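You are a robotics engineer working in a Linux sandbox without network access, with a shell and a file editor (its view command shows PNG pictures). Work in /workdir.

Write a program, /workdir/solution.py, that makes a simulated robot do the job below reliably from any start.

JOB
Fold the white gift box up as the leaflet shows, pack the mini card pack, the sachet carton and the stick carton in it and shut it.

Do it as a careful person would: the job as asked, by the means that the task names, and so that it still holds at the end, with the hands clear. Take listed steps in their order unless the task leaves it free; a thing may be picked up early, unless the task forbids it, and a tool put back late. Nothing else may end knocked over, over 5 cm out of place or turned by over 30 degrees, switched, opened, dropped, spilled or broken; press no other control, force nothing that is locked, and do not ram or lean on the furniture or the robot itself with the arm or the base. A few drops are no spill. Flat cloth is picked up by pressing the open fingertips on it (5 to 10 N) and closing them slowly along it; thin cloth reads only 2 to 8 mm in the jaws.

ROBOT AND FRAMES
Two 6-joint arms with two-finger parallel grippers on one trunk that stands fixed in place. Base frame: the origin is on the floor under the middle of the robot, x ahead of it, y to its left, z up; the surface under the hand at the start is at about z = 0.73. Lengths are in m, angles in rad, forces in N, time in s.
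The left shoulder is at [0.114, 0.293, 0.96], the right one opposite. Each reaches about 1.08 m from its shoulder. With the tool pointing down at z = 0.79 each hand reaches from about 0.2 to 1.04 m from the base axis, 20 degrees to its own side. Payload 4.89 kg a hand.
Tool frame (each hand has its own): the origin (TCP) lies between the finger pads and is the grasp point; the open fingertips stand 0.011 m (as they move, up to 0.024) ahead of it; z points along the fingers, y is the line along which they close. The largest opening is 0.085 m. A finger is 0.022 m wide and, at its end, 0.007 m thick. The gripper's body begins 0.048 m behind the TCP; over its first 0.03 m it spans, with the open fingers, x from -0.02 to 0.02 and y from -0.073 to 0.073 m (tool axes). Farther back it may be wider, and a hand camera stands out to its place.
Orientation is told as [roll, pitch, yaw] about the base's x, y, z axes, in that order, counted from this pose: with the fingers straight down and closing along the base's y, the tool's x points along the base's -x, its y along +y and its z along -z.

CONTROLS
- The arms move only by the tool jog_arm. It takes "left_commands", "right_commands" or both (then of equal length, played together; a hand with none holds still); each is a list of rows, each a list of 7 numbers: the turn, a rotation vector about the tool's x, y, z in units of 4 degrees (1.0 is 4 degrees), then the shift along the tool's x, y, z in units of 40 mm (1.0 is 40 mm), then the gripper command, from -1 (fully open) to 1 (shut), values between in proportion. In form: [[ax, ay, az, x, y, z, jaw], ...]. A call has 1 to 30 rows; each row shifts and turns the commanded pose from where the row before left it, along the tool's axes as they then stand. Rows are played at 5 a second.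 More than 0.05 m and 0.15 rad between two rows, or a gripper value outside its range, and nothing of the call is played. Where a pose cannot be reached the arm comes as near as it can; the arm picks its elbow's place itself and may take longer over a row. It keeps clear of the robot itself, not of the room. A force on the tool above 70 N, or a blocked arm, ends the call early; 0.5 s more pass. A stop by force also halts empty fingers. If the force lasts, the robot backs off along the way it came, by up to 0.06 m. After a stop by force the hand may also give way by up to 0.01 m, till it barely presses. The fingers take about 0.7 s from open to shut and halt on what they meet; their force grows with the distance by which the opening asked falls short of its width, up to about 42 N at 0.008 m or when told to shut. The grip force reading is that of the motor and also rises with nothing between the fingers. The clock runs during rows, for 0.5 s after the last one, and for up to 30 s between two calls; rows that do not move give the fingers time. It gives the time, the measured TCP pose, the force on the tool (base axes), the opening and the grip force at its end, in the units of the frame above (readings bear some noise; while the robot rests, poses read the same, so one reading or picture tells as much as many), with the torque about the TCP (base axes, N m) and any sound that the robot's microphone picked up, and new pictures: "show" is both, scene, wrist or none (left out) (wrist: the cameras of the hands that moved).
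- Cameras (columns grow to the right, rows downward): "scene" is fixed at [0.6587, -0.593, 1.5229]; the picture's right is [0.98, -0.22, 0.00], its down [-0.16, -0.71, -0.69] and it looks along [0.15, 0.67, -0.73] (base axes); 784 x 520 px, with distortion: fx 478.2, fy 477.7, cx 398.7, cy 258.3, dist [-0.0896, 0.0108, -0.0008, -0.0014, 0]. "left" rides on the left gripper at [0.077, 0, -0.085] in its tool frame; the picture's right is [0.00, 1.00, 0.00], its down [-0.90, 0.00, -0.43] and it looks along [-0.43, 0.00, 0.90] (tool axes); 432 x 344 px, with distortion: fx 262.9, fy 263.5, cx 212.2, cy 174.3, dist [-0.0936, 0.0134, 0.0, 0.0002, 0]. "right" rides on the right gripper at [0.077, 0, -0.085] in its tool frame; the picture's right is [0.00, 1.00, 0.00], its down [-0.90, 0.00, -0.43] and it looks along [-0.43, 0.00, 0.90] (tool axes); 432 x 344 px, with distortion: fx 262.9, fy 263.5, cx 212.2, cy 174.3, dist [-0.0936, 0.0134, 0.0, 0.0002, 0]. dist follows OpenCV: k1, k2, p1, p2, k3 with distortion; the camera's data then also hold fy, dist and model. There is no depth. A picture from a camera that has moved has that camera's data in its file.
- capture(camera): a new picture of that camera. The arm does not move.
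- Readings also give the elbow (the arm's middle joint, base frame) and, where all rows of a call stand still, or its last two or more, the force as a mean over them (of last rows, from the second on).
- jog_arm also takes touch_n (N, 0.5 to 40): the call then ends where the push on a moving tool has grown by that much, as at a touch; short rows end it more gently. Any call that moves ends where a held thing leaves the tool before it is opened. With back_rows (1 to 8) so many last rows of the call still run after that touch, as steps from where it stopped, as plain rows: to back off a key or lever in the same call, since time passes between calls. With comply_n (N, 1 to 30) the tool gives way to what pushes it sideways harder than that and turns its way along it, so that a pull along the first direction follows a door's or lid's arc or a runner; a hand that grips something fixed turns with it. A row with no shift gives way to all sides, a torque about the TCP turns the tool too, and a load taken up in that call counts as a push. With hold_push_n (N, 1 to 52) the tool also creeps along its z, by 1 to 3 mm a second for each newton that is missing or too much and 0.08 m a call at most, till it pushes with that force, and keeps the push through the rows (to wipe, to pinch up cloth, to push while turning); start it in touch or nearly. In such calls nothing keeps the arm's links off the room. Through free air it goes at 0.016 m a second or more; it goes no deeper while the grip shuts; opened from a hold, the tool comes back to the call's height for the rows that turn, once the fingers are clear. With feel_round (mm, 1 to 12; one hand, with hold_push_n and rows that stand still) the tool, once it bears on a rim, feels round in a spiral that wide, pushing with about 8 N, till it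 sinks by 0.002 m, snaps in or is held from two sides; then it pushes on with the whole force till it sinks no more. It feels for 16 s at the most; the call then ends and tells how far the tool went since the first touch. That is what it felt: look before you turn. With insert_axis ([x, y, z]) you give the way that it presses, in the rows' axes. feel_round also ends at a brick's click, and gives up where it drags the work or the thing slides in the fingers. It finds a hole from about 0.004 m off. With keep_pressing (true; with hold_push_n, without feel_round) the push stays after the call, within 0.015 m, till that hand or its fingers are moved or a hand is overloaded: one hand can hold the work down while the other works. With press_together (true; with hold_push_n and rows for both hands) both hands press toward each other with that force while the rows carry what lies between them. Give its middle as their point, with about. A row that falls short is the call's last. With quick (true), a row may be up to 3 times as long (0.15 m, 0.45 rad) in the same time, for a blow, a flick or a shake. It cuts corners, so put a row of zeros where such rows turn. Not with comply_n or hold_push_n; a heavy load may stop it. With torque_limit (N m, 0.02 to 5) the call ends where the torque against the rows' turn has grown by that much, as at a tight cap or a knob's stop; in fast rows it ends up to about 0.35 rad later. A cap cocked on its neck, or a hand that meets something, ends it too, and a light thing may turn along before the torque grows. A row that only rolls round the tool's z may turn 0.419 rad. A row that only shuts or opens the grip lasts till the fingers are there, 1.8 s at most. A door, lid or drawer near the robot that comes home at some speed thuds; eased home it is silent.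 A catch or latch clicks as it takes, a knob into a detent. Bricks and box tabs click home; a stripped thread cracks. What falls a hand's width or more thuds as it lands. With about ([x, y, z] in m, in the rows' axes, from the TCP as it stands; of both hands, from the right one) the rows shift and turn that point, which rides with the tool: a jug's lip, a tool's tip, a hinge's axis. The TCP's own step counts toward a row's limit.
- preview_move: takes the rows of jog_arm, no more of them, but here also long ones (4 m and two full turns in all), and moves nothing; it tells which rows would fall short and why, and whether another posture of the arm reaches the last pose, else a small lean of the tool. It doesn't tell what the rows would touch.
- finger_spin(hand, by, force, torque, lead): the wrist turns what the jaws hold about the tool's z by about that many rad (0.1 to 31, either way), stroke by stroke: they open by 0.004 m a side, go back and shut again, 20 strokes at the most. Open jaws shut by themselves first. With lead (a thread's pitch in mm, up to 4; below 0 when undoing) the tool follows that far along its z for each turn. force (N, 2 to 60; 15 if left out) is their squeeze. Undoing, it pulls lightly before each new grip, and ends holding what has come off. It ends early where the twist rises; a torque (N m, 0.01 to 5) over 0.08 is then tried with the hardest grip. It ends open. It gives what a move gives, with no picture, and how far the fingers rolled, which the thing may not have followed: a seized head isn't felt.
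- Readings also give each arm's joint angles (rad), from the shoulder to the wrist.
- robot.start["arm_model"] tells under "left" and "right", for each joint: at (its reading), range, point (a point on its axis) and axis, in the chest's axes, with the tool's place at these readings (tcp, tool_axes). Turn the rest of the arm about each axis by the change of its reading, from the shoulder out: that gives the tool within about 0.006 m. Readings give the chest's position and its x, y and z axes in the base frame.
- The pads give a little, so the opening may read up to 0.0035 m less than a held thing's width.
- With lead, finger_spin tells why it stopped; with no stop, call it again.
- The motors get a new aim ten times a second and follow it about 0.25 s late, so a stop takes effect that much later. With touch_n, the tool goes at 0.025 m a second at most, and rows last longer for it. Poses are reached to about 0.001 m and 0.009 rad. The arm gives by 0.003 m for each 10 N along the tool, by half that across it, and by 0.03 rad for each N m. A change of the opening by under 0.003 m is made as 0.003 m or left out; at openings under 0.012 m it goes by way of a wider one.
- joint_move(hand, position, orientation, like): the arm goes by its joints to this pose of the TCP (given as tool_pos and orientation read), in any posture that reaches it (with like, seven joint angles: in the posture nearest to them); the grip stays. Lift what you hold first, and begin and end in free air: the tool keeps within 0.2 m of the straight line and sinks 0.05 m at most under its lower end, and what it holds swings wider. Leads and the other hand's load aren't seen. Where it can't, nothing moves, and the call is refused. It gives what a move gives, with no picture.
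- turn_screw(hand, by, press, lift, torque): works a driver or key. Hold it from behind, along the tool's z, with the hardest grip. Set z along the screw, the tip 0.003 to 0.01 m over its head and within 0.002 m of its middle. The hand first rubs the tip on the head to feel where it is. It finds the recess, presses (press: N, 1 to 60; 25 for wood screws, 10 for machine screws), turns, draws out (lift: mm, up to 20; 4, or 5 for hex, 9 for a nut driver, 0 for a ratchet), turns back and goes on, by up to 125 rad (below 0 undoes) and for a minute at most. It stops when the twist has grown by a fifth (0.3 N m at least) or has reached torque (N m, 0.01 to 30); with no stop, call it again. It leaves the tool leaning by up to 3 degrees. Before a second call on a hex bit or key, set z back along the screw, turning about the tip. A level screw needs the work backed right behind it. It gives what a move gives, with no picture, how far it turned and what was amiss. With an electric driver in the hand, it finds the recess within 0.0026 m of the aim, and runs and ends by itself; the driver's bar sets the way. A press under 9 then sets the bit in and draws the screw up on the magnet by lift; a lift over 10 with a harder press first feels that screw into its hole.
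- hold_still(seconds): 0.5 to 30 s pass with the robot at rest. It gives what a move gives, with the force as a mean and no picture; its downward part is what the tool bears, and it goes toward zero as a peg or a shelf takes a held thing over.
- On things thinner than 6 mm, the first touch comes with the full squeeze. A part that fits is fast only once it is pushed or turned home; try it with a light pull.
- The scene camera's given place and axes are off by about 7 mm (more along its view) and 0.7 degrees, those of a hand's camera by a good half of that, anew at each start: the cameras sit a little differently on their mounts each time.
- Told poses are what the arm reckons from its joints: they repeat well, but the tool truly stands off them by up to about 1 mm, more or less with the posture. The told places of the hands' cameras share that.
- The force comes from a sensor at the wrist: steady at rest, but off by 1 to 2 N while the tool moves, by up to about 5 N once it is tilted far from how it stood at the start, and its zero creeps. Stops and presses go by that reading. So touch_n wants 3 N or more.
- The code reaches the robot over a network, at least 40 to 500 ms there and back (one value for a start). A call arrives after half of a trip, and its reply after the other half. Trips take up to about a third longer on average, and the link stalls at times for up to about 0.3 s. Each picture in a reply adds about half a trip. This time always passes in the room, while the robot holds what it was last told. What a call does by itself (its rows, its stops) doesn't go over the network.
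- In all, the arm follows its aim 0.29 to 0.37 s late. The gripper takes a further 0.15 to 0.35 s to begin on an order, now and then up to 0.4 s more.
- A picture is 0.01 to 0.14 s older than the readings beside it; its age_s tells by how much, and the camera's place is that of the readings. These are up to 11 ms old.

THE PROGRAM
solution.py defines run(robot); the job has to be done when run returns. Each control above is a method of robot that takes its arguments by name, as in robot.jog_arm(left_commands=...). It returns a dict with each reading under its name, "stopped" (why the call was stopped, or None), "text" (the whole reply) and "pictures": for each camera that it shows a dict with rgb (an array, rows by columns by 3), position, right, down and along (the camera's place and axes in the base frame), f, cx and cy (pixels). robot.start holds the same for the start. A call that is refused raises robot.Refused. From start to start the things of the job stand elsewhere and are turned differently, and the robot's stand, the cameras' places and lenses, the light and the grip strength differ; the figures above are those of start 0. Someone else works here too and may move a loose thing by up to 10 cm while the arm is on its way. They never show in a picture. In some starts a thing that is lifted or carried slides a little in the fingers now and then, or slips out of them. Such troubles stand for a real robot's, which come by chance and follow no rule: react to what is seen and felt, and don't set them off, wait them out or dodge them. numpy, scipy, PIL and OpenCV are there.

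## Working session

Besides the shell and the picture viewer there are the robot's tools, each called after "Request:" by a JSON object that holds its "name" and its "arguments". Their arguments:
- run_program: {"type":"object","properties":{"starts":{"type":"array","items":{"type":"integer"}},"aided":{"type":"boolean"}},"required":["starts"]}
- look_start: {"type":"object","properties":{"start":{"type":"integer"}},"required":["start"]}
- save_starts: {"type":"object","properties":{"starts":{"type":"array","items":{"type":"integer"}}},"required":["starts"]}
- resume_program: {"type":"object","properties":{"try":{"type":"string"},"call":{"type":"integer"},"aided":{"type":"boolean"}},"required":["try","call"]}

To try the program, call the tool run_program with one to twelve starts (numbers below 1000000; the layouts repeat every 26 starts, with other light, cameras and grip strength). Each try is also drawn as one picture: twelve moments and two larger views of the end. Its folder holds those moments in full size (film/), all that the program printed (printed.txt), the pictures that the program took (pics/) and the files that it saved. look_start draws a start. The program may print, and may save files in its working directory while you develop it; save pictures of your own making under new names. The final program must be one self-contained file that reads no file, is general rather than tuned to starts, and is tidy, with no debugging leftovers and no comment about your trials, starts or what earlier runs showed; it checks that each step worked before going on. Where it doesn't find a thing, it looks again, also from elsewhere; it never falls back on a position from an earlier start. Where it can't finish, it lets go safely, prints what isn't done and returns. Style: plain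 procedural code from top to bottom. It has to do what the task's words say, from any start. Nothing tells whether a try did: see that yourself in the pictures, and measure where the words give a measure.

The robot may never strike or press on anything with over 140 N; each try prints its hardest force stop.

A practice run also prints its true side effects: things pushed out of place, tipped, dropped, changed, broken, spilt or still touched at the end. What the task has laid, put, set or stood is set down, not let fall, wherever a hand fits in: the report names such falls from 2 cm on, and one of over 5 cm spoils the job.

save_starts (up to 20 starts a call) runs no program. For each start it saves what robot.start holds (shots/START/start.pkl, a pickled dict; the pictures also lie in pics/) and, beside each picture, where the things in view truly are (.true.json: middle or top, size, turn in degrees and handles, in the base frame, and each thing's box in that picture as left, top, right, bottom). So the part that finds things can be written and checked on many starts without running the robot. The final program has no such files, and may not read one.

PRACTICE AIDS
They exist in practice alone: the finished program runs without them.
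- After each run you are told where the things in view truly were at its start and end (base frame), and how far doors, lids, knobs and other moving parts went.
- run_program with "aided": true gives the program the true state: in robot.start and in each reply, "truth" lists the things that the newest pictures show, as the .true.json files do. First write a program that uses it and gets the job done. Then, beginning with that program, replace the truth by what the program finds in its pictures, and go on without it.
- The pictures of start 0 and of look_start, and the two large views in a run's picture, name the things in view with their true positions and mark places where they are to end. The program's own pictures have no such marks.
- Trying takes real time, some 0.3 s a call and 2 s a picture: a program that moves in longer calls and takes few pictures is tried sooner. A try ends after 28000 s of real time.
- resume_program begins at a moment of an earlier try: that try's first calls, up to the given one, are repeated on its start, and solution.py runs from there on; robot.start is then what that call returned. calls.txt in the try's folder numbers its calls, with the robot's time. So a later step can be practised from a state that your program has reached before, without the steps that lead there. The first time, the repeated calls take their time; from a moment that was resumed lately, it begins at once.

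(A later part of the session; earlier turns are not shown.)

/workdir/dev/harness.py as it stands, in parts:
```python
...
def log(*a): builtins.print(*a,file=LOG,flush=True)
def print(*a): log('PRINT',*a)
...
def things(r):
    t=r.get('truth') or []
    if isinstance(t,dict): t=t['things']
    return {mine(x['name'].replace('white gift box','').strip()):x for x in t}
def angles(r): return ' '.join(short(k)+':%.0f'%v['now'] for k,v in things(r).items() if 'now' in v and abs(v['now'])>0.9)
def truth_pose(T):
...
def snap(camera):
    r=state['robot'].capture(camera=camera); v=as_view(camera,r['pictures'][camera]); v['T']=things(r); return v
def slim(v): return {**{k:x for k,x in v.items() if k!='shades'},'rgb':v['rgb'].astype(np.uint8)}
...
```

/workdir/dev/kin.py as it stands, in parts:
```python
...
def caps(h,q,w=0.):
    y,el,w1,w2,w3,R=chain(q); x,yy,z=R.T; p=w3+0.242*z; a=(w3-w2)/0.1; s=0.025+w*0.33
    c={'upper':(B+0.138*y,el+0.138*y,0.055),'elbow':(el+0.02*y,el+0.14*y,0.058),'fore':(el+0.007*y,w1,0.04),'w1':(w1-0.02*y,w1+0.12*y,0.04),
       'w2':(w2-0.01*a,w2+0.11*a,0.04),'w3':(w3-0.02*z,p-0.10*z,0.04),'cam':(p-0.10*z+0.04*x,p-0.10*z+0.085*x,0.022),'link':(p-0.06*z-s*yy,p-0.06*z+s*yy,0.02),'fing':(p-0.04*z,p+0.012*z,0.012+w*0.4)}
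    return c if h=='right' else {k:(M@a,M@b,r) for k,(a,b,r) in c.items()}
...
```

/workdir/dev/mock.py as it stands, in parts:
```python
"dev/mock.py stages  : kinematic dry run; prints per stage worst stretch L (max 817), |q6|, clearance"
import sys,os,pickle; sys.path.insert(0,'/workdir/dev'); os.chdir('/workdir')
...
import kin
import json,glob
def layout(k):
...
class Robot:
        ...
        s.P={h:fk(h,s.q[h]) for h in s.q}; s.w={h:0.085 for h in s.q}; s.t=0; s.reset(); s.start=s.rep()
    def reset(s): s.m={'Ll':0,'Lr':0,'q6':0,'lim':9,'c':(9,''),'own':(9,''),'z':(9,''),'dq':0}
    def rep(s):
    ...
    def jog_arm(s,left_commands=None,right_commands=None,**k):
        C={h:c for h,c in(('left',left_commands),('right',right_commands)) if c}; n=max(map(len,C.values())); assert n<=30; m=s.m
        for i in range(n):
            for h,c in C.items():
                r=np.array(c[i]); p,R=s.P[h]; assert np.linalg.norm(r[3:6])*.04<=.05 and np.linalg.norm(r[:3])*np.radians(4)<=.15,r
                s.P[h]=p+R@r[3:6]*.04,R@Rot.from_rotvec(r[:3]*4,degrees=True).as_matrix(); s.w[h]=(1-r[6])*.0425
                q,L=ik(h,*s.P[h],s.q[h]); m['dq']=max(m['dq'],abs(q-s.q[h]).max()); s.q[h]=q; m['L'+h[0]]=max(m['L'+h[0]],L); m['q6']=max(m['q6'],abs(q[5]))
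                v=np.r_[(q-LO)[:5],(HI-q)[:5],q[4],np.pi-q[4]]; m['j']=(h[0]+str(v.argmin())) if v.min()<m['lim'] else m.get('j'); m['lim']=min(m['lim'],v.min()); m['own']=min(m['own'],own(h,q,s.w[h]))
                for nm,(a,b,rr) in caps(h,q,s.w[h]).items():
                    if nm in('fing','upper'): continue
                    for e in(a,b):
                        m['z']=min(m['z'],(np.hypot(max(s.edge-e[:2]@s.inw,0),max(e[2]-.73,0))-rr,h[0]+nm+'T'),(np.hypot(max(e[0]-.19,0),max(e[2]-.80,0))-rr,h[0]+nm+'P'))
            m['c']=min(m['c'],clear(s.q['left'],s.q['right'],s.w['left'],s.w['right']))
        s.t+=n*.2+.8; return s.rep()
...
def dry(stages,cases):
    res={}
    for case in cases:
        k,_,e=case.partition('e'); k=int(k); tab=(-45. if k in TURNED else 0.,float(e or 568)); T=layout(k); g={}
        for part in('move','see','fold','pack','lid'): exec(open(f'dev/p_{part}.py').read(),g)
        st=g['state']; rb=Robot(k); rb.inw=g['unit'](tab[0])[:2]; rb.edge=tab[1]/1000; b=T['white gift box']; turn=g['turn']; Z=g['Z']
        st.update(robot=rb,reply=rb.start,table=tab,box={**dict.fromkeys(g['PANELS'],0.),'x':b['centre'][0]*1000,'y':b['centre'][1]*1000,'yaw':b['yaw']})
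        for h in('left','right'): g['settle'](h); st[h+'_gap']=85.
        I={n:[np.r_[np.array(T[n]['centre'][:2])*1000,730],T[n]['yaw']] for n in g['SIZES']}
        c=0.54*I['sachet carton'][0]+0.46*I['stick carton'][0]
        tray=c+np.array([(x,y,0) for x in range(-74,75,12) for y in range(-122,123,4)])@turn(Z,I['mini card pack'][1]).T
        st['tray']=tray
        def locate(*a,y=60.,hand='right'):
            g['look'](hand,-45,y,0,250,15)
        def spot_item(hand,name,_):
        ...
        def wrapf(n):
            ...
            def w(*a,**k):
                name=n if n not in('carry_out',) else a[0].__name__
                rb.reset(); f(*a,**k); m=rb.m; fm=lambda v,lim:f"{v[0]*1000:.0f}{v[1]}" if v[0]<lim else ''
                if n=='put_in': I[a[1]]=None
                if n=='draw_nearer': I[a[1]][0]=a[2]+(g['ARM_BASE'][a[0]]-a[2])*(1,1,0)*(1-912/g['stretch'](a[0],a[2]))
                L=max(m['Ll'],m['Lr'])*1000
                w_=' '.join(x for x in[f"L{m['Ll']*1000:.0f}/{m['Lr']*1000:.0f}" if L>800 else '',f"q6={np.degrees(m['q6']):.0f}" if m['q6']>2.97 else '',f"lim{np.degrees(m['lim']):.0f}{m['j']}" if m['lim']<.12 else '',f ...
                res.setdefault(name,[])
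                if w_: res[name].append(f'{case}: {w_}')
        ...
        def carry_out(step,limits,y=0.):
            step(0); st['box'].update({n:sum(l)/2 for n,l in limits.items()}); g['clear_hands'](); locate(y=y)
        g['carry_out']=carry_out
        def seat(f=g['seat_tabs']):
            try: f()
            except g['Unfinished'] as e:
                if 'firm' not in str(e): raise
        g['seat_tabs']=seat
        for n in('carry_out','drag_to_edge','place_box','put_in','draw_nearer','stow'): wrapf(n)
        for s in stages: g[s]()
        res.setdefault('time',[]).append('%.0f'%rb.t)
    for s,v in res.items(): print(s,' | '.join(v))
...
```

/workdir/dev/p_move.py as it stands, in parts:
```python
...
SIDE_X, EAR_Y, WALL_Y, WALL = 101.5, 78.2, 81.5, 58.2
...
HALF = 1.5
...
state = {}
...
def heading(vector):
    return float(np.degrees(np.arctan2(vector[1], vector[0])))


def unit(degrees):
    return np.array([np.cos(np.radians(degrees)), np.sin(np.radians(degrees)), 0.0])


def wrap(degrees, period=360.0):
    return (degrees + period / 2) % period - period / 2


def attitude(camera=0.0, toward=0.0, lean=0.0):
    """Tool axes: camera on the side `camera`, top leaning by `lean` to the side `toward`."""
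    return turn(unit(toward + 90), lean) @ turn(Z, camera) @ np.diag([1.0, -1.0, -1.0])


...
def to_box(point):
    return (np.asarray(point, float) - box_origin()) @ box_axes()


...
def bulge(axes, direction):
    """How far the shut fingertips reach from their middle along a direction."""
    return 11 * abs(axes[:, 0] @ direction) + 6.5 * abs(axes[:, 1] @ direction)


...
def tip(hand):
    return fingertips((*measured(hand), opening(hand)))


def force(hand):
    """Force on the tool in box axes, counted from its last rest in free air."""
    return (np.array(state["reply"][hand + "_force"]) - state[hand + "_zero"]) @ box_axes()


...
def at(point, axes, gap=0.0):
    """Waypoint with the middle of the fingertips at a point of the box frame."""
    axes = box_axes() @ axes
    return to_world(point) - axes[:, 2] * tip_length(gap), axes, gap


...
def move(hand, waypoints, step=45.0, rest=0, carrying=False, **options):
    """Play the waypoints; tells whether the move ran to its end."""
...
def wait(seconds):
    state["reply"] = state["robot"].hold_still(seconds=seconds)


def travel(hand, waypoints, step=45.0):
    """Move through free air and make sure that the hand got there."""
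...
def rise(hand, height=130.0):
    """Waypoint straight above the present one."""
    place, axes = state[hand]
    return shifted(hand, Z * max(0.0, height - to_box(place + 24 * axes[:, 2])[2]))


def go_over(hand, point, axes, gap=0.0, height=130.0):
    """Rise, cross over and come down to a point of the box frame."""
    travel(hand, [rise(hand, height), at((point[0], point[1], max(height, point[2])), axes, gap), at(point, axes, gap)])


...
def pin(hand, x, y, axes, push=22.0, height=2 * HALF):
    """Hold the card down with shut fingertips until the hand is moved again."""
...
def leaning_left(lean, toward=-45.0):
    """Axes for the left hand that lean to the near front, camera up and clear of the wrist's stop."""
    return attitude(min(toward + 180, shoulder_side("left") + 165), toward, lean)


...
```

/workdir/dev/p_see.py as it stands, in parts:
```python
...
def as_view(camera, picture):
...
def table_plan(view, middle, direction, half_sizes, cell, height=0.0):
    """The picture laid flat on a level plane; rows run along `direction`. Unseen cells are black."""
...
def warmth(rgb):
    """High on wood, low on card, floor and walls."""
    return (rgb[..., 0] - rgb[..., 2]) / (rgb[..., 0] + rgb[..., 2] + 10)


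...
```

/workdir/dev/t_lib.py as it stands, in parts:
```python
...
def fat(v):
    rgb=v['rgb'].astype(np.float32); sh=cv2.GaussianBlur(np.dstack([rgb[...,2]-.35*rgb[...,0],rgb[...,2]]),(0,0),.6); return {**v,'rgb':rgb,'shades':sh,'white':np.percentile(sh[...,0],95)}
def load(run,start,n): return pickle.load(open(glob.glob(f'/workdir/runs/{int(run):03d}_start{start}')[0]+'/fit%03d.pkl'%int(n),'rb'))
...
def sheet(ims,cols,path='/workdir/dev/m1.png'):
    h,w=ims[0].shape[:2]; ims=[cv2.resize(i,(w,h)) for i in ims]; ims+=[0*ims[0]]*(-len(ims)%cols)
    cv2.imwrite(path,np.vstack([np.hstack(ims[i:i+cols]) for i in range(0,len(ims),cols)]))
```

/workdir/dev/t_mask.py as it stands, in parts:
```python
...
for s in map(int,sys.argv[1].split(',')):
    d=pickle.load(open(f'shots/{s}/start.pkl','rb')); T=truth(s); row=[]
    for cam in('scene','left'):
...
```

```bash
cd /workdir; cat dev/t_lib.py; cat dev/t_edge.py | head -30; cat dev/mont.py; python dev/mont.py 2>/dev/null; ls shots/14/pics
```

```text
import pickle,json,glob,time,sys
for p in('move','see','fold','pack','lid'): exec(open(f'/workdir/dev/p_{p}.py').read())
np.set_printoptions(precision=1,suppress=True,linewidth=200)
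def note(*a): pass
H=open('/workdir/dev/harness.py').read(); exec(H[H.index('def mine('):H.index('def peek')]); exec(H[H.index('def versus('):H.index('def keep')])
def fat(v):
    rgb=v['rgb'].astype(np.float32); sh=cv2.GaussianBlur(np.dstack([rgb[...,2]-.35*rgb[...,0],rgb[...,2]]),(0,0),.6); return {**v,'rgb':rgb,'shades':sh,'white':np.percentile(sh[...,0],95)}
def load(run,start,n): return pickle.load(open(glob.glob(f'/workdir/runs/{int(run):03d}_start{start}')[0]+'/fit%03d.pkl'%int(n),'rb'))
def draw(view,model,k=2):
    im=cv2.resize(view['rgb'].astype(np.uint8)[:,:,::-1],None,fx=k,fy=k,interpolation=cv2.INTER_CUBIC)
    n,s,p,nr,o,c=find_edges(view,model,3.)
    for q,oo,cc in zip(p,o,c): cv2.circle(im,tuple(((q+.5)*k-.5).round().astype(int)),2 if k>1 else 1,(0,200,0) if cc>.5 and abs(oo)<1.5 else (0,0,255),-1)
    return im
def sheet(ims,cols,path='/workdir/dev/m1.png'):
    h,w=ims[0].shape[:2]; ims=[cv2.resize(i,(w,h)) for i in ims]; ims+=[0*ims[0]]*(-len(ims)%cols)
    cv2.imwrite(path,np.vstack([np.hstack(ims[i:i+cols]) for i in range(0,len(ims),cols)]))
exec(open('dev/t_lib.py').read()); ims=[]
for s in (0,20,22):
    _,vs,b=load(37,s,1); state['box']=b; vs=[fat(v) for v in vs]; d,n=find_table_edge(vs); print(d,n)
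    for v in vs[:3]:
        im=draw(v,b,1); P=n*unit(d)+np.arange(-600,600,25)[:,None]*unit(d+90)+730*Z
        for q in project(v,P): cv2.circle(im,tuple(q.round().astype(int)),1,(255,0,255),-1)
        ims.append(im)
sheet(ims,3)
import sys,cv2,numpy as np
def mont(files,cols,w,out):
    ims=[]
    for f in files:
        im=cv2.imread(f) if isinstance(f,str) else f
        h=int(im.shape[0]*w/im.shape[1]); im=cv2.resize(im,(w,h),interpolation=cv2.INTER_AREA if w<im.shape[1] else cv2.INTER_CUBIC)
        if isinstance(f,str): cv2.putText(im,'/'.join(f.split('/')[-3:]),(3,12),0,0.4,(0,255,255),1)
        ims.append(im)
    H=max(i.shape[0] for i in ims)
    ims=[np.pad(i,((0,H-i.shape[0]),(0,0),(0,0))) for i in ims]
    while len(ims)%cols: ims.append(np.zeros_like(ims[0]))
    cv2.imwrite(out,np.vstack([np.hstack(ims[i:i+cols]) for i in range(0,len(ims),cols)]))
if __name__=='__main__':
    mont(sys.argv[4:],int(sys.argv[2]),int(sys.argv[3]),sys.argv[1])
000_left.json
000_left.png
000_left.true.json
000_right.json
000_right.png
000_right.true.json
000_scene.json
000_scene.png
000_scene.true.json
```

```bash
cd /workdir; cat > dev/t_wall.py <<'E'
exec(open('dev/t_lib.py').read()); ims=[]
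TURNED=(1,2,3,4,9,20,22)
for s in range(26):
    d=pickle.load(open(f'shots/{s}/start.pkl','rb')); v=as_view('scene',d['pictures']['scene']); state['box']={}
    h=-45 if s in TURNED else 0
    rgb,pts=table_plan(v,800*unit(h),h,(500,900),5.)
    im=np.ascontiguousarray(rgb[::-1,::-1,::-1].astype(np.uint8))
    for l in range(-800,900,200):
        c=int((900-l)/5); cv2.line(im,(c,0),(c,8),(0,0,255),1); cv2.putText(im,str(l//100),(c-4,18),0,.35,(0,0,255),1)
    cv2.putText(im,str(s),(300,190),0,.6,(0,255,255),1)
    w=warmth(rgb); seen=rgb.min(2)>20; wood=np.clip(w-np.percentile(warmth(v['rgb']),10),0,.15)
    dr=np.maximum((wood[:,:-2]-wood[:,2:])*seen[:,2:]*seen[:,:-2],0)[60:].sum(0); dr[:180]=0
    print(s,-900+5*(dr.argmax()+1),round(dr.max(),1),end=' | ')
    ims.append(im)
sheet(ims,4)
E
python dev/t_wall.py
```

```text
0 620 8.0 | 1 570 9.1 | 2 805 10.7 | 3 790 10.3 | 4 780 10.1 | 5 600 9.2 | 6 590 5.8 | 7 620 8.1 | 8 655 9.9 | 9 795 10.2 | 10 610 9.3 | 11 660 9.0 | 12 585 11.6 | 13 655 10.8 | 14 715 9.3 | 15 585 11.1 | 16 420 5.7 | 17 615 10.6 | 18 650 7.3 | 19 640 15.1 | 20 540 4.5 | 21 595 7.8 | 22 885 9.3 | 23 610 12.5 | 24 695 10.7 | 25 635 4.1 | 
```

View /workdir/dev/m1.png

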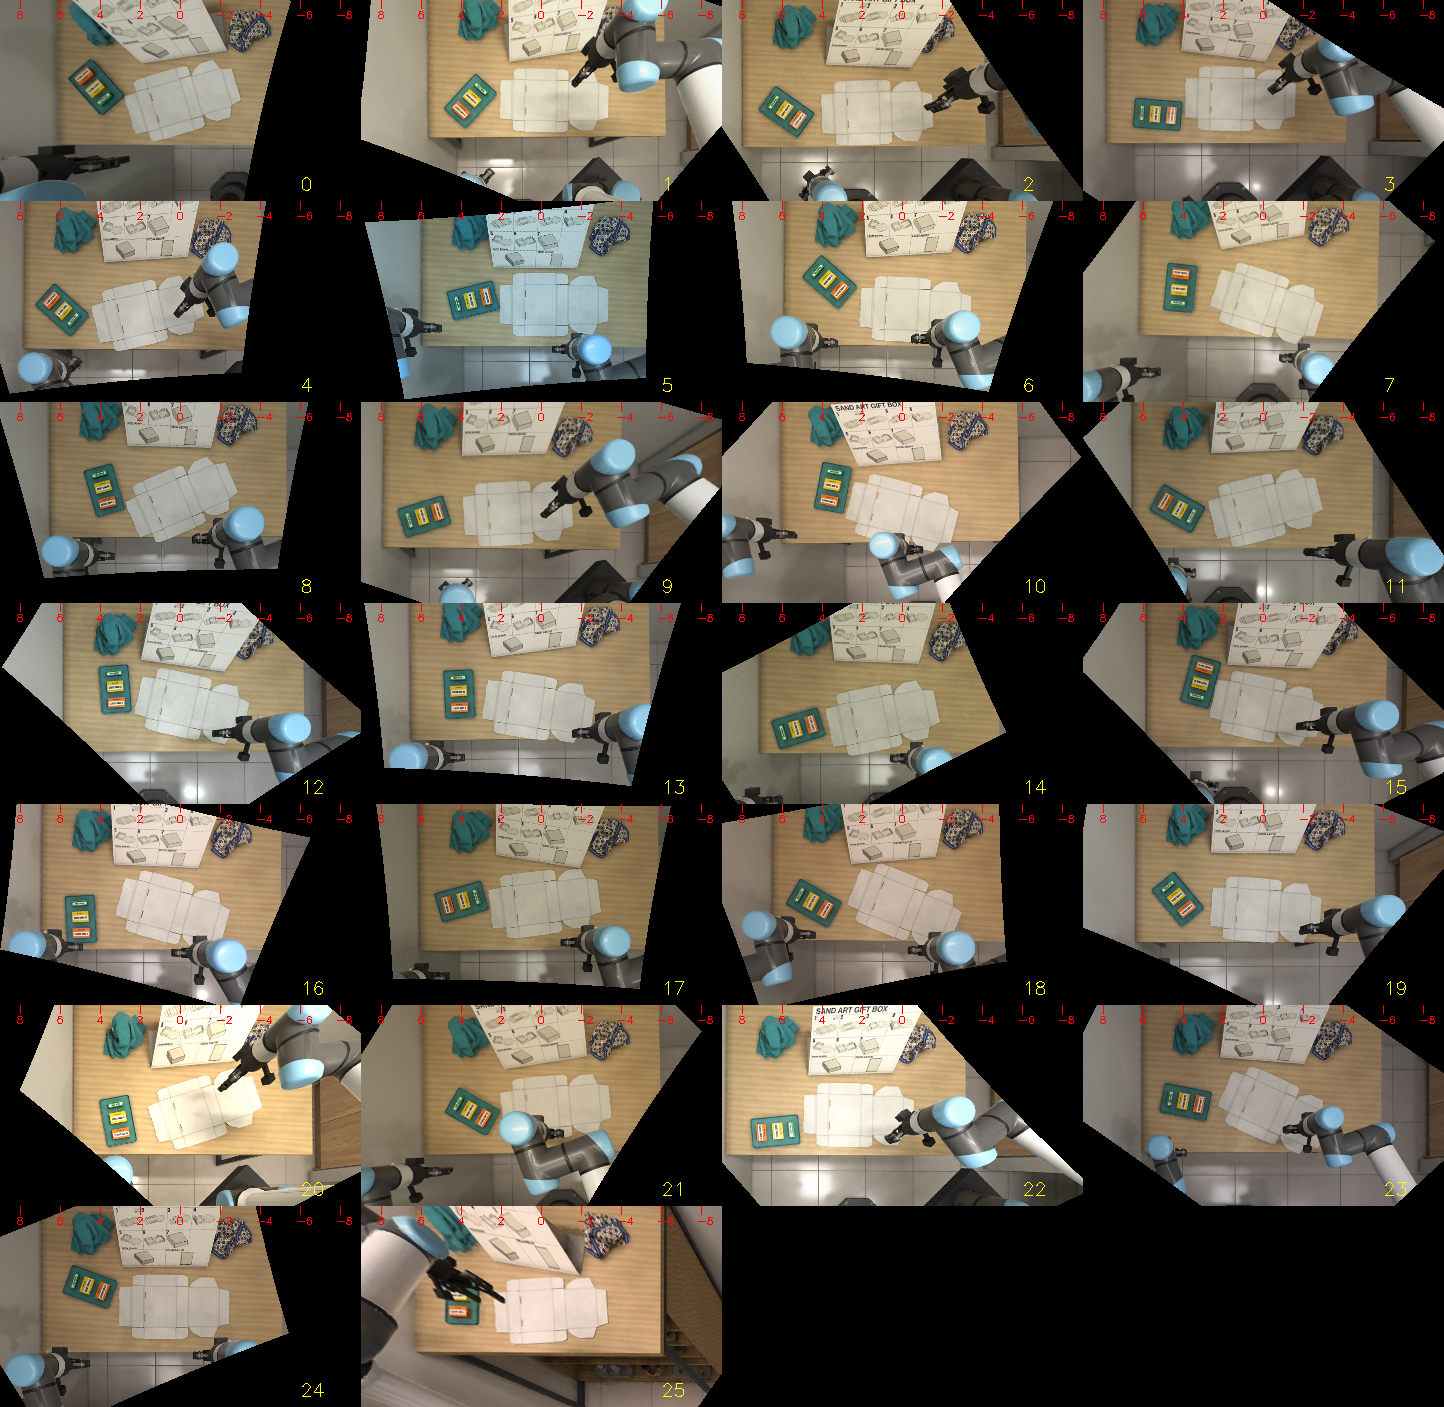

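```bash
cd /workdir; cat runs/047_start40/log.txt | sed 's/  */ /g; s/\[ /[/g; s/ \]/]/g; s/\. / /g; s/\.\]/]/g' | cut -c1-200 | sed -n '/== pack/,$p'; grep -h MISS runs/042_start20/log.txt; cat > /tmp/k.py <<'E'
import sys,re,glob; sys.path.insert(0,'/workdir/dev')
from kin import *
np.set_printoptions(precision=3,suppress=True)
for f,h in (('runs/047_start40/log.txt',0),('runs/042_start20/log.txt',-45),('runs/047_start27/log.txt',-45)):
  for l in open(f):
    if 'MISS' in l:
        q=np.radians(np.delete(np.array(l.split('q [')[1].replace(']','').split(),float),2)); c=caps('left',q); left=np.array([-np.sin(np.radians(h)),np.cos(np.radians(h)),0])
        print(f,{k:round(max(a@left,b@left)+r,3) for k,(a,b,r) in c.items()})
E
python /tmp/k.py
```

```text
== pack t600 05:06:02 cpu12
 item16 mini s [0 -516] r1.8 err [-0.1 0.2] -0 z742
 item17 sach s [-19 -451] r9.9 err [-2.8 12.4] -1 z742
 item18 stic s [19 -580] r0.8 err [-0.2 0.9] -0 z742
 survey19 [691 -3.4] 180 [0.78, 0.88] err [0 -1.6] 0.3
 fit20 t617 moved [0.4 0.2] -0.2 sh0.82 err [0.4 -1.3] 0.1 l:5/-1
 stop l [21 -557 170] F [1 -1 1] stopped in row 17 (left hand): the arm was blocked (forearm on somethi
 MISS ['spot_item', 'look', 'go_over'] [21 -581 170] got [21 -557 170] 1 q [-25 24 0 96 119 90 -58]
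FAIL Unfinished('the left hand did not reach its place') ['pack:1116', 'pack_item:1094', 'spot_item:1022', 'look:606', 'go_over:224', 'travel:1309', 'travel:213']
left [20.6 -557.1 169.7] e [0 0 0] F [0 0 0] q [-25 24 0 96 119 90 -58]
right [262.6 512.1 217.5] e [-0.2 -0.4 0.8] F [0.4 0.4 -0.1] q [-35 -13 0 129 117 90 -21]
time: 622.6
fl:78 nw:96
   MISS ['run', 'pack', 'stow'] [ 660. -504.  206.] got [ 399. -287.  163.] 44 q [ 24.  14.   0. 109. 123.  90. -21.]
runs/047_start40/log.txt {'upper': np.float64(0.423), 'elbow': np.float64(0.533), 'fore': np.float64(0.67), 'w1': np.float64(0.688), 'w2': np.float64(0.602), 'w3': np.float64(0.597), 'cam': np.float64(0.625), 'link': np.float64(0.597), 'fing': np.float64(0.568)}
runs/042_start20/log.txt {'upper': np.float64(0.302), 'elbow': np.float64(0.416), 'fore': np.float64(0.528), 'w1': np.float64(0.546), 'w2': np.float64(0.448), 'w3': np.float64(0.445), 'cam': np.float64(0.427), 'link': np.float64(0.45), 'fing': np.float64(0.417)}
runs/047_start27/log.txt {'upper': np.float64(0.363), 'elbow': np.float64(0.479), 'fore': np.float64(0.534), 'w1': np.float64(0.553), 'w2': np.float64(0.439), 'w3': np.float64(0.449), 'cam': np.float64(0.308), 'link': np.float64(0.317), 'fing': np.float64(0.282)}Traceback (most recent call last):
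  File "/tmp/k.py", line 7, in <module>
    q=np.radians(np.delete(np.array(l.split('q [')[1].replace(']','').split(),float),2)); c=caps('left',q); left=np.array([-np.sin(np.radians(h)),np.cos(np.radians(h)),0])
                                    ~~~~~~~~~~~~~~^^^
IndexError: list index out of range
```

```bash
cd /workdir; python - <<'E'
s=open('dev/mock.py').read()
s=s.replace("TURNED=(1,2,3,4,9,20,22)\n","""TURNED=(1,2,3,4,9,20,22)
WALLS=dict(enumerate([620,565,805,790,780,600,600,620,655,795,610,660,585,655,710,585,700,615,650,640,545,595,885,610,695,635]))
EDGES={1:618,7:620,8:620}
""")
s=s.replace("'z':(9,''),'dq':0}","'z':(9,''),'dq':0,'wall':(9,'')}")
s=s.replace("""            m['c']=min(""","""            lf=np.r_[-s.inw[1],s.inw[0],0]; C_=caps('left',s.q['left'],s.w['left']); a,b,_=C_['w1']; n_=(a-b)/.14; u=n_@lf
            who=[f.name for f in traceback.extract_stack() if f.filename=='<string>' and f.name not in('move','travel','go_over')][-1]
            m['wall']=min(m['wall'],(s.wall-(a@lf+.04*u+.04*np.sqrt(1-u*u)),'W'+who),*[(s.wall-max(a@lf,b@lf)-rr,'W'+nm+who) for nm,(a,b,rr) in C_.items() if nm!='w1'])
            m['c']=min(""")
s=s.replace("import json,glob","import json,glob,traceback")
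s=s.replace("float(e or 568))","float(e or EDGES.get(k,568)))").replace("rb.edge=tab[1]/1000;","rb.edge=tab[1]/1000; rb.wall=WALLS[k]/1000;")
s=s.replace("fm(m['z'],.012)]","fm(m['z'],.012),fm(m['wall'],.025)]")
s=s.replace("st.update(robot=rb,","st.update(wall=WALLS[k],robot=rb,")
s=s.replace("'draw_nearer','stow')","'draw_nearer','stow','spot_item')")
open('dev/mock.py','w').write(s)
E
grep -H " edge" runs/04[0-7]*/log.txt | grep -v " r t" | cut -c1-80; time dev/mk2 0,1,2,3,4,5,6,7,8,9,10,11,12 13,14,15,16,17,18,19,20,21,22,23,24,25
```

```text
runs/041_start0/log.txt: edge [64.94, 360.32, 568.28]
runs/041_start20/log.txt: edge [65.59, 315.28, 568.47]
runs/041_start22/log.txt: edge [91.28, 315.18, 568.2]
runs/041_start7/log.txt: edge [101.78, 359.85, 618.41]
runs/042_start20/log.txt: edge [64.87, 315.25, 568.52]
runs/042_start22/log.txt: edge [91.2, 315.17, 568.19]
runs/042_start7/log.txt: edge [99.28, 359.9, 618.6]
runs/047_start27/log.txt: edge [88.73, 315.12, 617.76]
runs/047_start28/log.txt: edge [126.05, 315.04, 567.93]
runs/047_start29/log.txt: edge [88.15, 315.04, 568.15]
runs/047_start31/log.txt: edge [79.19, 360.06, 569.08]
runs/047_start32/log.txt: edge [106.27, 360.17, 568.75]
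runs/047_start34/log.txt: edge [76.63, 360.14, 619.38]
runs/047_start35/log.txt: edge [114.82, 315.2, 568.14]
runs/047_start40/log.txt: edge [86.74, 360.35, 569.23]Traceback (most recent call last):
  File "/workdir/dev/mock.py", line 88, in <module>
    if __name__=='__main__': dry(sys.argv[2].split(',') if len(sys.argv)>2 else ['fold_sides','fold_ears','fold_front','fold_lid_panels','lift_lid','pack','shut_box'],sys.argv[1].split(','))
                             ~~~^^^^^^^^^^^^^^^^^^^^^^^^^^^^^^^^^^^^^^^^^^^^^^^^^^^^^^^^^^^^^^^^^^^^^^^^^^^^^^^^^^^^^^^^^^^^^^^^^^^^^^^^^^^^^^^^^^^^^^^^^^^^^^^^^^^^^^^^^^^^^^^^^^^^^^^^^^^^^^
  File "/workdir/dev/mock.py", line 85, in dry
    for s in stages: g[s]()
                     ~~~~^^
  File "<string>", line 117, in pack
  File "<string>", line 95, in pack_item
TypeError: cannot unpack non-iterable NoneType object
Traceback (most recent call last):
  File "/workdir/dev/mock.py", line 88, in <module>
    if __name__=='__main__': dry(sys.argv[2].split(',') if len(sys.argv)>2 else ['fold_sides','fold_ears','fold_front','fold_lid_panels','lift_lid','pack','shut_box'],sys.argv[1].split(','))
                             ~~~^^^^^^^^^^^^^^^^^^^^^^^^^^^^^^^^^^^^^^^^^^^^^^^^^^^^^^^^^^^^^^^^^^^^^^^^^^^^^^^^^^^^^^^^^^^^^^^^^^^^^^^^^^^^^^^^^^^^^^^^^^^^^^^^^^^^^^^^^^^^^^^^^^^^^^^^^^^^^^
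  File "/workdir/dev/mock.py", line 85, in dry
    for s in stages: g[s]()
                     ~~~~^^
  File "<string>", line 117, in pack
  File "<string>", line 95, in pack_item
TypeError: cannot unpack non-iterable NoneType object

real	0m4.083s
user	0m7.946s
sys	0m0.114s
```

```bash
cd /workdir; sed -i 's/rb.reset(); f(\*a,\*\*k); m=rb.m;/rb.reset(); ret=f(*a,**k); m=rb.m;/; s/^                if w_: res\[name\].append(f.{case}: {w_}.)/&\n                return ret/' dev/mock.py; time dev/mk2 0,1,2,3,4,5,6,7,8,9,10,11,12 13,14,15,16,17,18,19,20,21,22,23,24,25 | grep -v "^s \|^time" | cut -c1-900
```

```text
drag_to_edge 5: 0Wdrag_to_edge | 7: 23Wdrag_to_edge | 12: 6Wdrag_to_edge
fold_far_side 5: 0Wfold_far_side | 7: 23Wfold_far_side | 8: L556/818 lim-2r2 | 12: 6Wfold_far_side
fold_three_ears 0: 25cam-w3 | 1: 33cam-w3 | 2: 27cam-w3 | 3: 27cam-w3 | 4: 27cam-w3 | 5: 25cam-w3 | 6: 25cam-w3 | 7: 28cam-w3 | 8: 28cam-w3 | 9: 27cam-w3 | 10: 25cam-w3 | 11: 25cam-w3 | 12: 25cam-w3
lock_front 1: -10Wroll_front
spot_item 0: 6Wlook | 5: 16Wlook | 6: -2Wlook | 7: 8Wlook | 7: 10Wlook | 7: 15Wlook | 11: 14Wlook
put_in 0: 6Wcarry | 2: L0/805 | 2: L0/805 | 3: L0/805 | 4: L0/805 | 4: L0/805 | 5: 16Wcarry | 6: -2Wcarry | 7: 8Wput_in | 7: 10Wput_in | 7: 15Wput_in | 9: L0/805 | 9: L0/805 | 10: L805/0 | 11: 14Wcarry | 12: L802/0
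draw_nearer 4: L0/807
drag_to_edge 20: -1Wdrag_to_edge | 23: 15Wdrag_to_edge
fold_far_side 20: -1Wfold_far_side | 23: 15Wpin
fold_near_side 20: -2lw2P
fold_three_ears 13: 25cam-w3 | 14: 25cam-w3 | 15: 25cam-w3 | 16: 25cam-w3 | 17: 25cam-w3 | 18: 25cam-w3 | 19: 25cam-w3 | 20: 33cam-w3 | 21: 25cam-w3 | 22: 27cam-w3 | 23: 25cam-w3 | 24: 25cam-w3 | 25: 25cam-w3
lock_front 20: 5lw2P
fold_near_wing 20: 20link-upper
raise_lid 20: 0lw2P
spot_item 14: -6Wlook | 17: -3Wlook | 18: -17Wlook | 19: -12Wlook | 21: 10Wlook | 23: -14Wlook | 24: 8Wlook
put_in 14: -6Wcarry | 15: L803/0 | 17: -3Wput_in | 18: -17Wput_in | 19: -12Wput_in | 21: 10Wput_in | 22: L0/805 | 22: L0/805 | 23: -14Wcarry | 24: 8Wcarry
close_lid 20: -10Wclear_hands
draw_nearer 22: L0/809
real	1m3.566s
user	2m4.844s
sys	0m0.212s
```

```bash
cd /workdir; cat > dev/t_wall.py <<'E'
exec(open('dev/t_lib.py').read()); ims=[]
TURNED=(1,2,3,4,9,20,22)
def prof(v,h,edge):
    rgb,pts=table_plan(v,(edge+250)*unit(h)+600*unit(h+90),h+90,(400,230),4.)
    w=np.where(rgb.min(2)>20,warmth(rgb),-1); p=np.percentile(w,75,axis=1)
    dr=(p[:-4]-p[4:])*(p[4:]>-1)
    return pts[dr.argmax()+2,0]@unit(h+90),dr.max(),rgb
for f in sorted(glob.glob('runs/04[1-7]*/fit001.pkl')):
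    r=pickle.load(open(f,'rb'))
    if r[0]!='survey': continue
    _,vs,b=r; state['box']=b; v=fat(vs[-1]); s=int(f.split('start')[1].split('/')[0]); h=-45 if s%26 in TURNED else 0
    e,d,rgb=prof(v,h,568); print(f[5:16],s%26,round(e),round(d,2)); ims.append(rgb[::-1,::-1,::-1].astype(np.uint8))
for s in range(26):
    d=pickle.load(open(f'shots/{s}/start.pkl','rb')); v=as_view('scene',d['pictures']['scene']); state['box']={}
    h=-45 if s in TURNED else 0
    e,d,rgb=prof(v,h,568); print(s,round(e),'%.2f'%d,end=' | ')
E
python dev/t_wall.py
```

```text
041_start0/ 0 592 0.12
041_start20 20 548 0.15
041_start22 22 896 0.15
041_start7/ 7 644 0.14
042_start20 20 548 0.15
042_start22 22 896 0.14
042_start7/ 7 644 0.14
047_start27 1 544 0.14
047_start28 2 796 0.15
047_start29 3 792 0.15
047_start31 5 592 0.14
047_start32 6 596 0.15
047_start34 8 644 0.15
047_start35 9 796 0.14
047_start40 14 992 0.19
0 616 0.11 | 1 904 0.81 | 2 800 0.15 | 3 788 0.14 | 4 780 0.15 | 5 596 0.15 | 6 804 0.81 | 7 620 0.14 | 8 808 0.77 | 9 792 0.15 | 10 608 0.14 | 11 656 0.15 | 12 832 0.75 | 13 652 0.15 | 14 712 0.15 | 15 872 0.80 | 16 692 0.14 | 17 608 0.15 | 18 944 0.83 | 19 636 0.15 | 20 760 0.82 | 21 592 0.14 | 22 884 0.14 | 23 608 0.15 | 24 696 0.15 | 25 636 0.09 | 
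```

```bash
cd /workdir; f(){ cat runs/047_start$1/log.txt | sed 's/  */ /g; s/\[ /[/g; s/ \]/]/g; s/\. / /g; s/\.\]/]/g' | cut -c1-150; }; f 28 | sed -n '/== fold_sides/,/== fold_front/p'; f 35 | sed -n '/== pack/,/== shut/p'; grep -h "nfe:.*nbe" runs/047*/log.txt | cut -c1-140; sed -n 50,70p runs/047_start31/calls.txt | tr '\n' ';'
```

```text
== fold_sides t24 05:00:39 cpu7
 station [100.0, -149.73]
 fit2 t36 moved [6.7 -0.6] 1.0 sh0.91 err [0.4 0.5] -0.0
 station [100.0, -149.73]
 fit3 t99 moved [0.4 -0.5] -0.4 sh0.89 err [0.3 -0.2] -0.1 fs:88/88 ffe:-20/-20 fbe:-20/-20
 station [60.0, -149.73]
 fit4 t119 moved [0 0.4] -0.2 sh0.91 err [0.7 -0.6] -0.1
 fit5 t163 moved [-3.2 -0.9] -0.6 sh0.81 err [0.5 -0.2] -0.1 ns:88/87 nfe:-17/-16 nbe:-16/-16
== fold_ears t166 05:01:53 cpu8
 stop r [-76 122 26] F [-0 -0 -0] stopped in row 10 (right hand): the force on the tool changed by as mu
PRINT Trouble: an ear stuck
 fit6 t229 moved [14.1 8.5] -14.0 sh0.69 err [0.1 -0.7] -0.0 ns:87/87 nbe:-27/-16 fs:89/89 ffe:70/70 fbe:11/7
 AMISS ['far front ear', 'far back ear', 'near back ear']
 stop r [-118 -15 47] F [-3 1 0] stopped in row 16 (right hand): the force on the tool changed by as mu
 fit7 t334 moved [-1.8 0.2] -0.7 sh0.77 err [0.6 -0.8] -0.1 ns:79/78 nbe:94/94 fs:89/89 ffe:91/90 fbe:92/92
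 stop l [107 -15 49] F [1 -0 0] stopped in row 20 (left hand): the force on the tool changed by as muc
 fit8 t399 moved [-1.7 -0.2] 0.0 sh0.84 err [0.8 -0.8] -0.2 ns:88/88 nfe:90/90
== fold_front t402 05:04:03 cpu11
== pack t563 05:05:37 cpu12
 item15 mini s [-20 -354] r10.2 err [7.1 20.4] 12 z742
 item16 sach s [-49 -269] r9.4 err [4.5 10.3] -2 z742
 item17 stic s [-9 -398] r0.7 err [-0 -0.2] -0 z742
 fit18 t568 moved [0 -0.1] -0.0 sh0.95 err [0.4 -0.9] 0.3 wt:86/93 iw:94/86 l:5/-1
 item19 sach r [-52 -259] r0.6 err [-0.4 1.3] -0 z742
 item20 sach r [-52 -260] r0.6 err [-0.2 1.9] -0 z742
grasp r t582 [-52 -259 7] e [0.1 0.4 -0] F [0 0 -0] w47.5 
 stop r [42 -4 49] F [1 -0 1] stopped in row 9 (right hand): the held thing left the tool; the comma
 stop r [43 -5 18] F [0 -1 1] stopped in row 11 (right hand): the force on the tool changed by as mu
PRINT Trouble: something is in the way of the sachet carton
 fit21 t603 moved [0.2 0.4] 0.0 sh0.94 err [0.6 -0.5] 0.3 wt:86/93 iw:94/86 l:5/-1
 item22 sach s [43 -20] r10.9 err [9.5 12.3] 0 z741
 item23 sach r [43 -5] r0.7 err [-0.5 1.5] 0 z741
 item24 sach r [42 -6] r0.9 err [-0.2 1.6] -1 z741
 fit25 t615 moved [0.3 -0.4] 0.0 sh0.94 err [0.8 -0.9] 0.3 wt:86/93 iw:94/86 l:5/-1
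 item26 mini r [-29 -336] r0.6 err [0.5 1.8] -0 z742
 fit27 t632 moved [-0.4 -0] -0.1 sh0.95 err [0.5 -1] 0.3 wt:86/93 iw:94/86 l:5/-1
 item28 mini r [-40 -302] r0.4 err [0.3 0.7] -1 z742
 item29 mini r [-39 -302] r0.4 err [-0.2 1.1] -0 z742
grasp r t646 [-40 -302 8] e [-0.5 0.6 0.3] F [-0 -0 -0] w51.9 
 stop r [-41 -269 81] F [-0 -0 0] stopped in row 5 (right hand): the held thing left the tool; the comma
PRINT Trouble: the mini card pack slipped out
 fit30 t653 moved [0.2 -0] 0.0 sh0.94 err [0.7 -1] 0.3 wt:86/93 iw:94/86
 item31 mini r [-40 -300] r0.5 err [-0.4 0.8] -0 z742
 item32 mini r [-39 -301] r0.5 err [-0.6 1.4] -0 z742
grasp r t667 [-39 -301 7] e [0.3 -0.6 -0.2] F [0 0 1] w51.9 
 stop r [-44 -5 7] F [0 0 0] stopped in row 19 (right hand): the force on the tool changed by as mu
set r t676 [-44 -5 7] e [0 0 0] F [0 0 0] w51.9 
 fit33 t680 moved [-0.2 0.2] -0.1 sh0.94 err [0.5 -0.8] 0.3 wt:86/93 iw:94/86
 item34 mini r [-44 -5] r0.6 err [-0.8 1] 1 z741
 item35 mini r [-43 -6] r0.6 err [-0.7 1.6] 1 z741
 fit36 t688 moved [-0.2 -0.2] 0.1 sh0.95 err [0.4 -1] 0.3 wt:86/93 iw:94/86
 item37 stic r [-8 -400] r0.4 err [0.1 1.3] -1 z742
 fit38 t706 moved [0.2 0.2] 0.0 sh0.94 err [0.6 -0.7] 0.3 wt:86/93 iw:94/86
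 item39 stic r [-44 -303] r0.3 err [-0.5 0.5] -1 z742
 item40 stic r [-43 -304] r0.3 err [-0.5 1.3] -1 z742
grasp r t720 [-42 -305 9] e [1.2 -0.9 1.3] F [-1 0 1] w25.5 
set r t729 [2 53 8] e [2 -0.9 2.8] F [0 -0 3] w25.5 
 fit41 t734 moved [-0.4 -0.3] -0.0 sh0.94 err [0.2 -1] 0.3 wt:86/93 iw:94/86
 item42 stic r [2 53] r0.4 err [0 0.8] -0 z741
 item43 stic r [3 53] r0.5 err [-0.6 1] -1 z741
== shut_box t741 05:06:59 cpu14
 fit5 t147 moved [-3.6  0.5] -0.8 sh0.81 err [ 0.1 -0.2] 0.0 ns:87/86 nfe:-14/-13 nbe:-12/-13
 fit5 t163 moved [-3.2 -0.9] -0.6 sh0.81 err [ 0.5 -0.2] -0.1 ns:88/87 nfe:-17/-16 nbe:-16/-16
 fit5 t156 moved [-4.1 -0.9] -0.5 sh0.82 err [ 0.8 -0.1] -0.1 ns:88/87 nfe:-17/-17 nbe:-17/-17
 fit5 t151 moved [-3.4 -0.4] -0.6 sh0.80 err [0.6 0.3] -0.0 ns:88/88 nfe:-18/-18 nbe:-17/-18
fs:87 fbe:92 ffe:92 nfe:89 nbe:92 ns:88
 fit5 t142 moved [-2.5 -0.3] -0.8 sh0.78 err [ 0.5 -1.4] 0.0 ns:89/89 nfe:-26/-25 nbe:-25/-25
 fit5 t146 moved [-2.4 -0. ] -0.6 sh0.80 err [-0.4 -0.7] 0.0 ns:88/88 nfe:-22/-21 nbe:-21/-21
 fit5 t137 moved [-1.3 -0.5] -0.6 sh0.81 err [ 0.5 -1.4] -0.1 ns:89/89 nfe:-24/-23 nbe:-23/-23
 fit6 t154 moved [-2.  -0.1] -0.7 sh0.81 err [ 0.5 -0.9] 0.1 ns:88/88 nfe:-21/-20 nbe:-19/-20
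50 151.4 s jog_arm;51 151.8 s capture;52 153.9 s hold_still;53 157.8 s jog_arm;54 164.5 s jog_arm;55 166.2 s jog_arm;56 168.0 s jog_arm;57 171.1 s jog_arm;58 180.2 s jog_arm;59 185.0 s hold_still;60 187.3 s jog_arm;61 191.7 s jog_arm;62 196.9 s jog_arm;63 199.0 s jog_arm;64 200.5 s jog_arm;65 202.5 s jog_arm;66 209.1 s jog_arm;67 212.8 s jog_arm;68 213.1 s capture;69 217.9 s jog_arm;70 224.6 s jog_arm;
```

```bash
cd /workdir; cat > dev/extra.py <<'E'

def status(tag):
    r=state['robot'].capture(camera='scene'); T=things(r); p=truth_pose(T)
    log(tag,tip('right').round(),'F',force('right').round(1),'L',force('left').round(1),'box',to_box(p[0])[:2] if p else None,'%.1f'%wrap(p[1]-state['box']['yaw']) if p else None,angles(r))
def probe():
    travel("right", [rise("right"), at((-140, -110, 130), attitude(90))])
    pin("left", 28, -50, leaning_left(35), 26)
    hand='right'; sx=sy=-1; axes=attitude(135); points=[]
    for angle in np.linspace(-56, 160, 17):
        cos, sin = np.cos(np.radians(angle)), np.sin(np.radians(angle))
        radial, ahead = np.array([-sx * sin, sy * cos, 0]), np.array([-sx * cos, -sy * sin, 0])
        reach = np.interp(angle, [45, 100], [49, 42]) * radial - ahead * (HALF + bulge(axes, ahead))
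        points.append(reach + (sx * SIDE_X, sy * EAR_Y, 26))
    go_over(hand, points[0], axes, height=90); status('0')
    for a,b in ((0,7),(7,9),(9,10),(10,11),(11,12),(12,13),(13,15),(15,17)):
        move(hand,[at(p,axes) for p in points[a:b]],touch_n=14); status('%.0f'%(-56+13.5*(b-1)))
E
dev/mk probe 47 fold_sides s=31
```

```text
resume 047_start31 ['52', '153.9', 's', 'hold_still']
```

Request:
{"name": "resume_program", "arguments": {"try": "047_start31", "call": 52, "aided": true}}

```text
start 31: the program ran to its end; ended at 192 s after 23 calls; force stops 0; side effects: gift box is still touched; gift box left front ear is still touched; gift box right side is still touched; picture: runs/048_start31/film.png
truly, at the start (base frame, m): white gift box middle [0.778, -0.005, 0.731], turned 180.0 degrees; mini card pack middle [0.794, 0.345, 0.742], turned -166.0 degrees; white gift box inside top [0.778, -0.006, 0.733], turned 180.0 degrees; sachet carton middle [0.814, 0.267, 0.742], turned -167.0 degrees; stick carton middle [0.777, 0.41, 0.742], turned -165.0 degrees; white gift box right back ear middle [0.647, -0.112, 0.731], turned to 0.0 degrees (shut 90.0, open 0.0); white gift box right side middle [0.647, -0.005, 0.731], turned to 0.0 degrees (shut 90.0, open 0.0); white gift box back wall middle [0.778, -0.115, 0.731], turned to -0.0 degrees (shut 90.0, open 0.0); white gift box right lid wing middle [0.658, -0.224, 0.731], turned to 0.0 degrees (shut 90.0, open 0.0); white gift box right front ear middle [0.648, 0.103, 0.731], turned to -0.0 degrees (shut 90.0, open 0.0); white gift box lid middle [0.778, -0.221, 0.731], turned to 0.0 degrees (shut 90.0, open 0.0); white gift box front wall middle [0.778, 0.106, 0.731], turned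 to -0.0 degrees (shut 90.0, open 0.0); gift tray middle [0.797, 0.333, 0.736], turned -166.0 degrees; white gift box wall top middle [0.778, 0.139, 0.731], turned to -0.0 degrees (shut 90.0, open 0.0); white gift box left back ear middle [0.908, -0.112, 0.731], turned to 0.0 degrees (shut 90.0, open 0.0); white gift box left side middle [0.909, -0.005, 0.731], turned to 0.0 degrees (shut 90.0, open 0.0)
truly, at the end (base frame, m): white gift box middle [0.634, -0.12, 0.731], turned 180.0 degrees; mini card pack middle [0.794, 0.345, 0.742], turned -166.0 degrees; white gift box inside top [0.634, -0.122, 0.733], turned 180.0 degrees; sachet carton middle [0.814, 0.267, 0.742], turned -167.0 degrees; stick carton middle [0.777, 0.41, 0.742], turned -165.0 degrees; white gift box left front ear middle [0.728, -0.069, 0.762], turned to 154.1 degrees (shut 90.0, open 0.0); white gift box left side middle [0.74, -0.121, 0.76], turned to 80.5 degrees (shut 90.0, open 0.0); white gift box front wall middle [0.635, -0.01, 0.731], turned to 0.0 degrees (shut 90.0, open 0.0); white gift box right front ear middle [0.519, -0.014, 0.758], turned to -17.7 degrees (shut 90.0, open 0.0); white gift box right side middle [0.527, -0.12, 0.76], turned to 78.3 degrees (shut 90.0, open 0.0); white gift box wall top middle [0.635, 0.023, 0.732], turned to 0.3 degrees (shut 90.0, open 0.0); white gift box inner wall middle [0.635, 0.055, 0.732], turned to 0.0 degrees (shut 90.0, open 0.0); white gift box left back ear middle [0.747, -0.228, 0.759], turned to -13.7 degrees (shut 90.0, open 0.0); white gift box back wall middle [0.633, -0.231, 0.732], turned to 0.0 degrees (shut 90.0, open 0.0); white gift box right back ear middle [0.517, -0.226, 0.758], turned to -17.7 degrees (shut 90.0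, open 0.0); white gift box lid middle [0.633, -0.337, 0.732], turned to -0.0 degrees (shut 90.0, open 0.0)
truly, parts that move: white gift box right back ear turns from 90 (shut) to 0 (open) degrees: 0 at the start, -39.3 to 0.1 on the way, -17.7 at the end; white gift box right side turns from 90 (shut) to 0 (open) degrees: 0 at the start, 0 to 149.8 on the way, 78.3 at the end; white gift box back wall turns from 90 (shut) to 0 (open) degrees: -0 at the start, -0 to 0.1 on the way, 0 at the end; white gift box right lid wing turns from 90 (shut) to 0 (open) degrees: 0 at the start, 0 to 0.2 on the way, 0.2 at the end; white gift box right front ear turns from 90 (shut) to 0 (open) degrees: -0 at the start, -39.4 to 0.3 on the way, -17.7 at the end; white gift box lid turns from 90 (shut) to 0 (open) degrees: 0 at the start, -0.1 to 0 on the way, -0 at the end; white gift box front wall turns from 90 (shut) to 0 (open) degrees: -0 at the start, -0 to 0.1 on the way, 0 at the end; white gift box wall top turns from 90 (shut) to 0 (open) degrees: -0 at the start, -0 to 0.3 on the way, 0.3 at the end
```

```bash
cd /workdir; dev/last 1
```

```text
#### runs/048_start31
== probe t154 05:18:33 cpu0
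pin l t168 [27 -50 8] e [0 0 0] F [4 -5 26] w0.0 
0 [-149 -95 27] F [0 0 0] L [6.3 -4.7 27.4] box [-0.2 0.4] 0.1 ffe:-14 nfe:-18 ns:78 fs:86 nbe:-18 fbe:-14
25 [-92 -128 26] F [-0.3 -0.5 -0.8] L [5.3 -4 26.9] box [-0.7 0.3] 0.0 ffe:27 nfe:-18 ns:78 fs:94 nbe:-18 fbe:-14
52 [-71 -116 26] F [-4.2 -3 0.1] L [5.4 -3.9 27.3] box [-0.7 0.3] 0.0 ffe:57 nfe:-18 ns:78 fs:92 nbe:-18 fbe:-14
66 [-64 -108 25] F [-0.9 -1.2 -0.4] L [5.3 -3.8 26.9] box [-0.7 0.3] 0.0 ffe:70 nfe:-18 ns:78 fs:92 nbe:-18 fbe:-14
79 [-61 -99 25] F [0.3 -1.1 0.1] L [5.6 -3.7 27.4] box [-0.7 0.3] 0.0 ffe:82 nfe:-18 ns:78 fs:92 nbe:-18 fbe:-14
92 [-59 -90 25] F [0.4 -1.5 -0.3] L [5 -3.4 27.1] box [-0.9 0.5] -0.1 ffe:93 nfe:-18 ns:78 fs:92 nbe:-18 fbe:-14
106 [-59 -80 25] F [0.6 -1.7 0.4] L [5 -3.3 27.5] box [-0.9 0.7] -0.1 ffe:105 nfe:-18 ns:78 fs:91 nbe:-18 fbe:-14
133 [-63 -59 25] F [0.8 -0.5 -0.5] L [4.7 -3.7 27.3] box [-0.9 0.7] -0.1 ffe:132 fs:87 nfe:-18 ns:78 fbe:-14 nbe:-18
160 [-75 -43 24] F [0.9 -0.3 0] L [3.9 -3.4 27.1] box [-0.8 0.6] -0.1 ffe:154 fs:81 nfe:-18 ns:78 fbe:-14 nbe:-18
DONE t192 05:18:57
```

```bash
cd /workdir; cat > dev/extra.py <<'E'

def status(tag):
    r=state['robot'].capture(camera='scene'); T=things(r); p=truth_pose(T)
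    log(tag,tip('right').round(),'F',force('right').round(1),'%.1f'%wrap(p[1]-state['box']['yaw']) if p else None,angles(r))
def probe():
    travel("right", [rise("right"), at((-140, -110, 130), attitude(90))])
    pin("left", 28, -50, leaning_left(35), 26)
    hand='right'; sx=-1
    for sy,L,z in ((-1,20,24),(1,30,14)):
        points=[]
        for angle in np.linspace(-56, 160, 17):
            axes=attitude(90+45*sx*sy,heading((sx,sy)),np.interp(angle,[65,120],[L,0]))
            cos, sin = np.cos(np.radians(angle)), np.sin(np.radians(angle))
            radial, ahead = np.array([-sx * sin, sy * cos, 0]), np.array([-sx * cos, -sy * sin, 0])
            reach = np.interp(angle, [45, 100], [49, 42]) * radial - ahead * (HALF + bulge(axes, ahead))
            points.append((reach + (sx * SIDE_X, sy * EAR_Y, np.interp(angle,[65,120],[z,26])),axes))
        go_over(hand, *points[0], height=90); status('0')
        for a,b in ((0,6),(6,7),(7,8),(8,9),(9,11),(11,13),(13,17)):
            move(hand,[at(*p) for p in points[a:b]],touch_n=14); status('%.0f'%(-56+13.5*(b-1)))
        wait(4); move(hand, [at(*point) for point in points[:7:-2]] + [at(points[8][0] + 55 * Z, points[8][1])]); status('end')
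E
dev/mk probe 47 fold_sides s=31
```

```text
resume 047_start31 ['52', '153.9', 's', 'hold_still']
```

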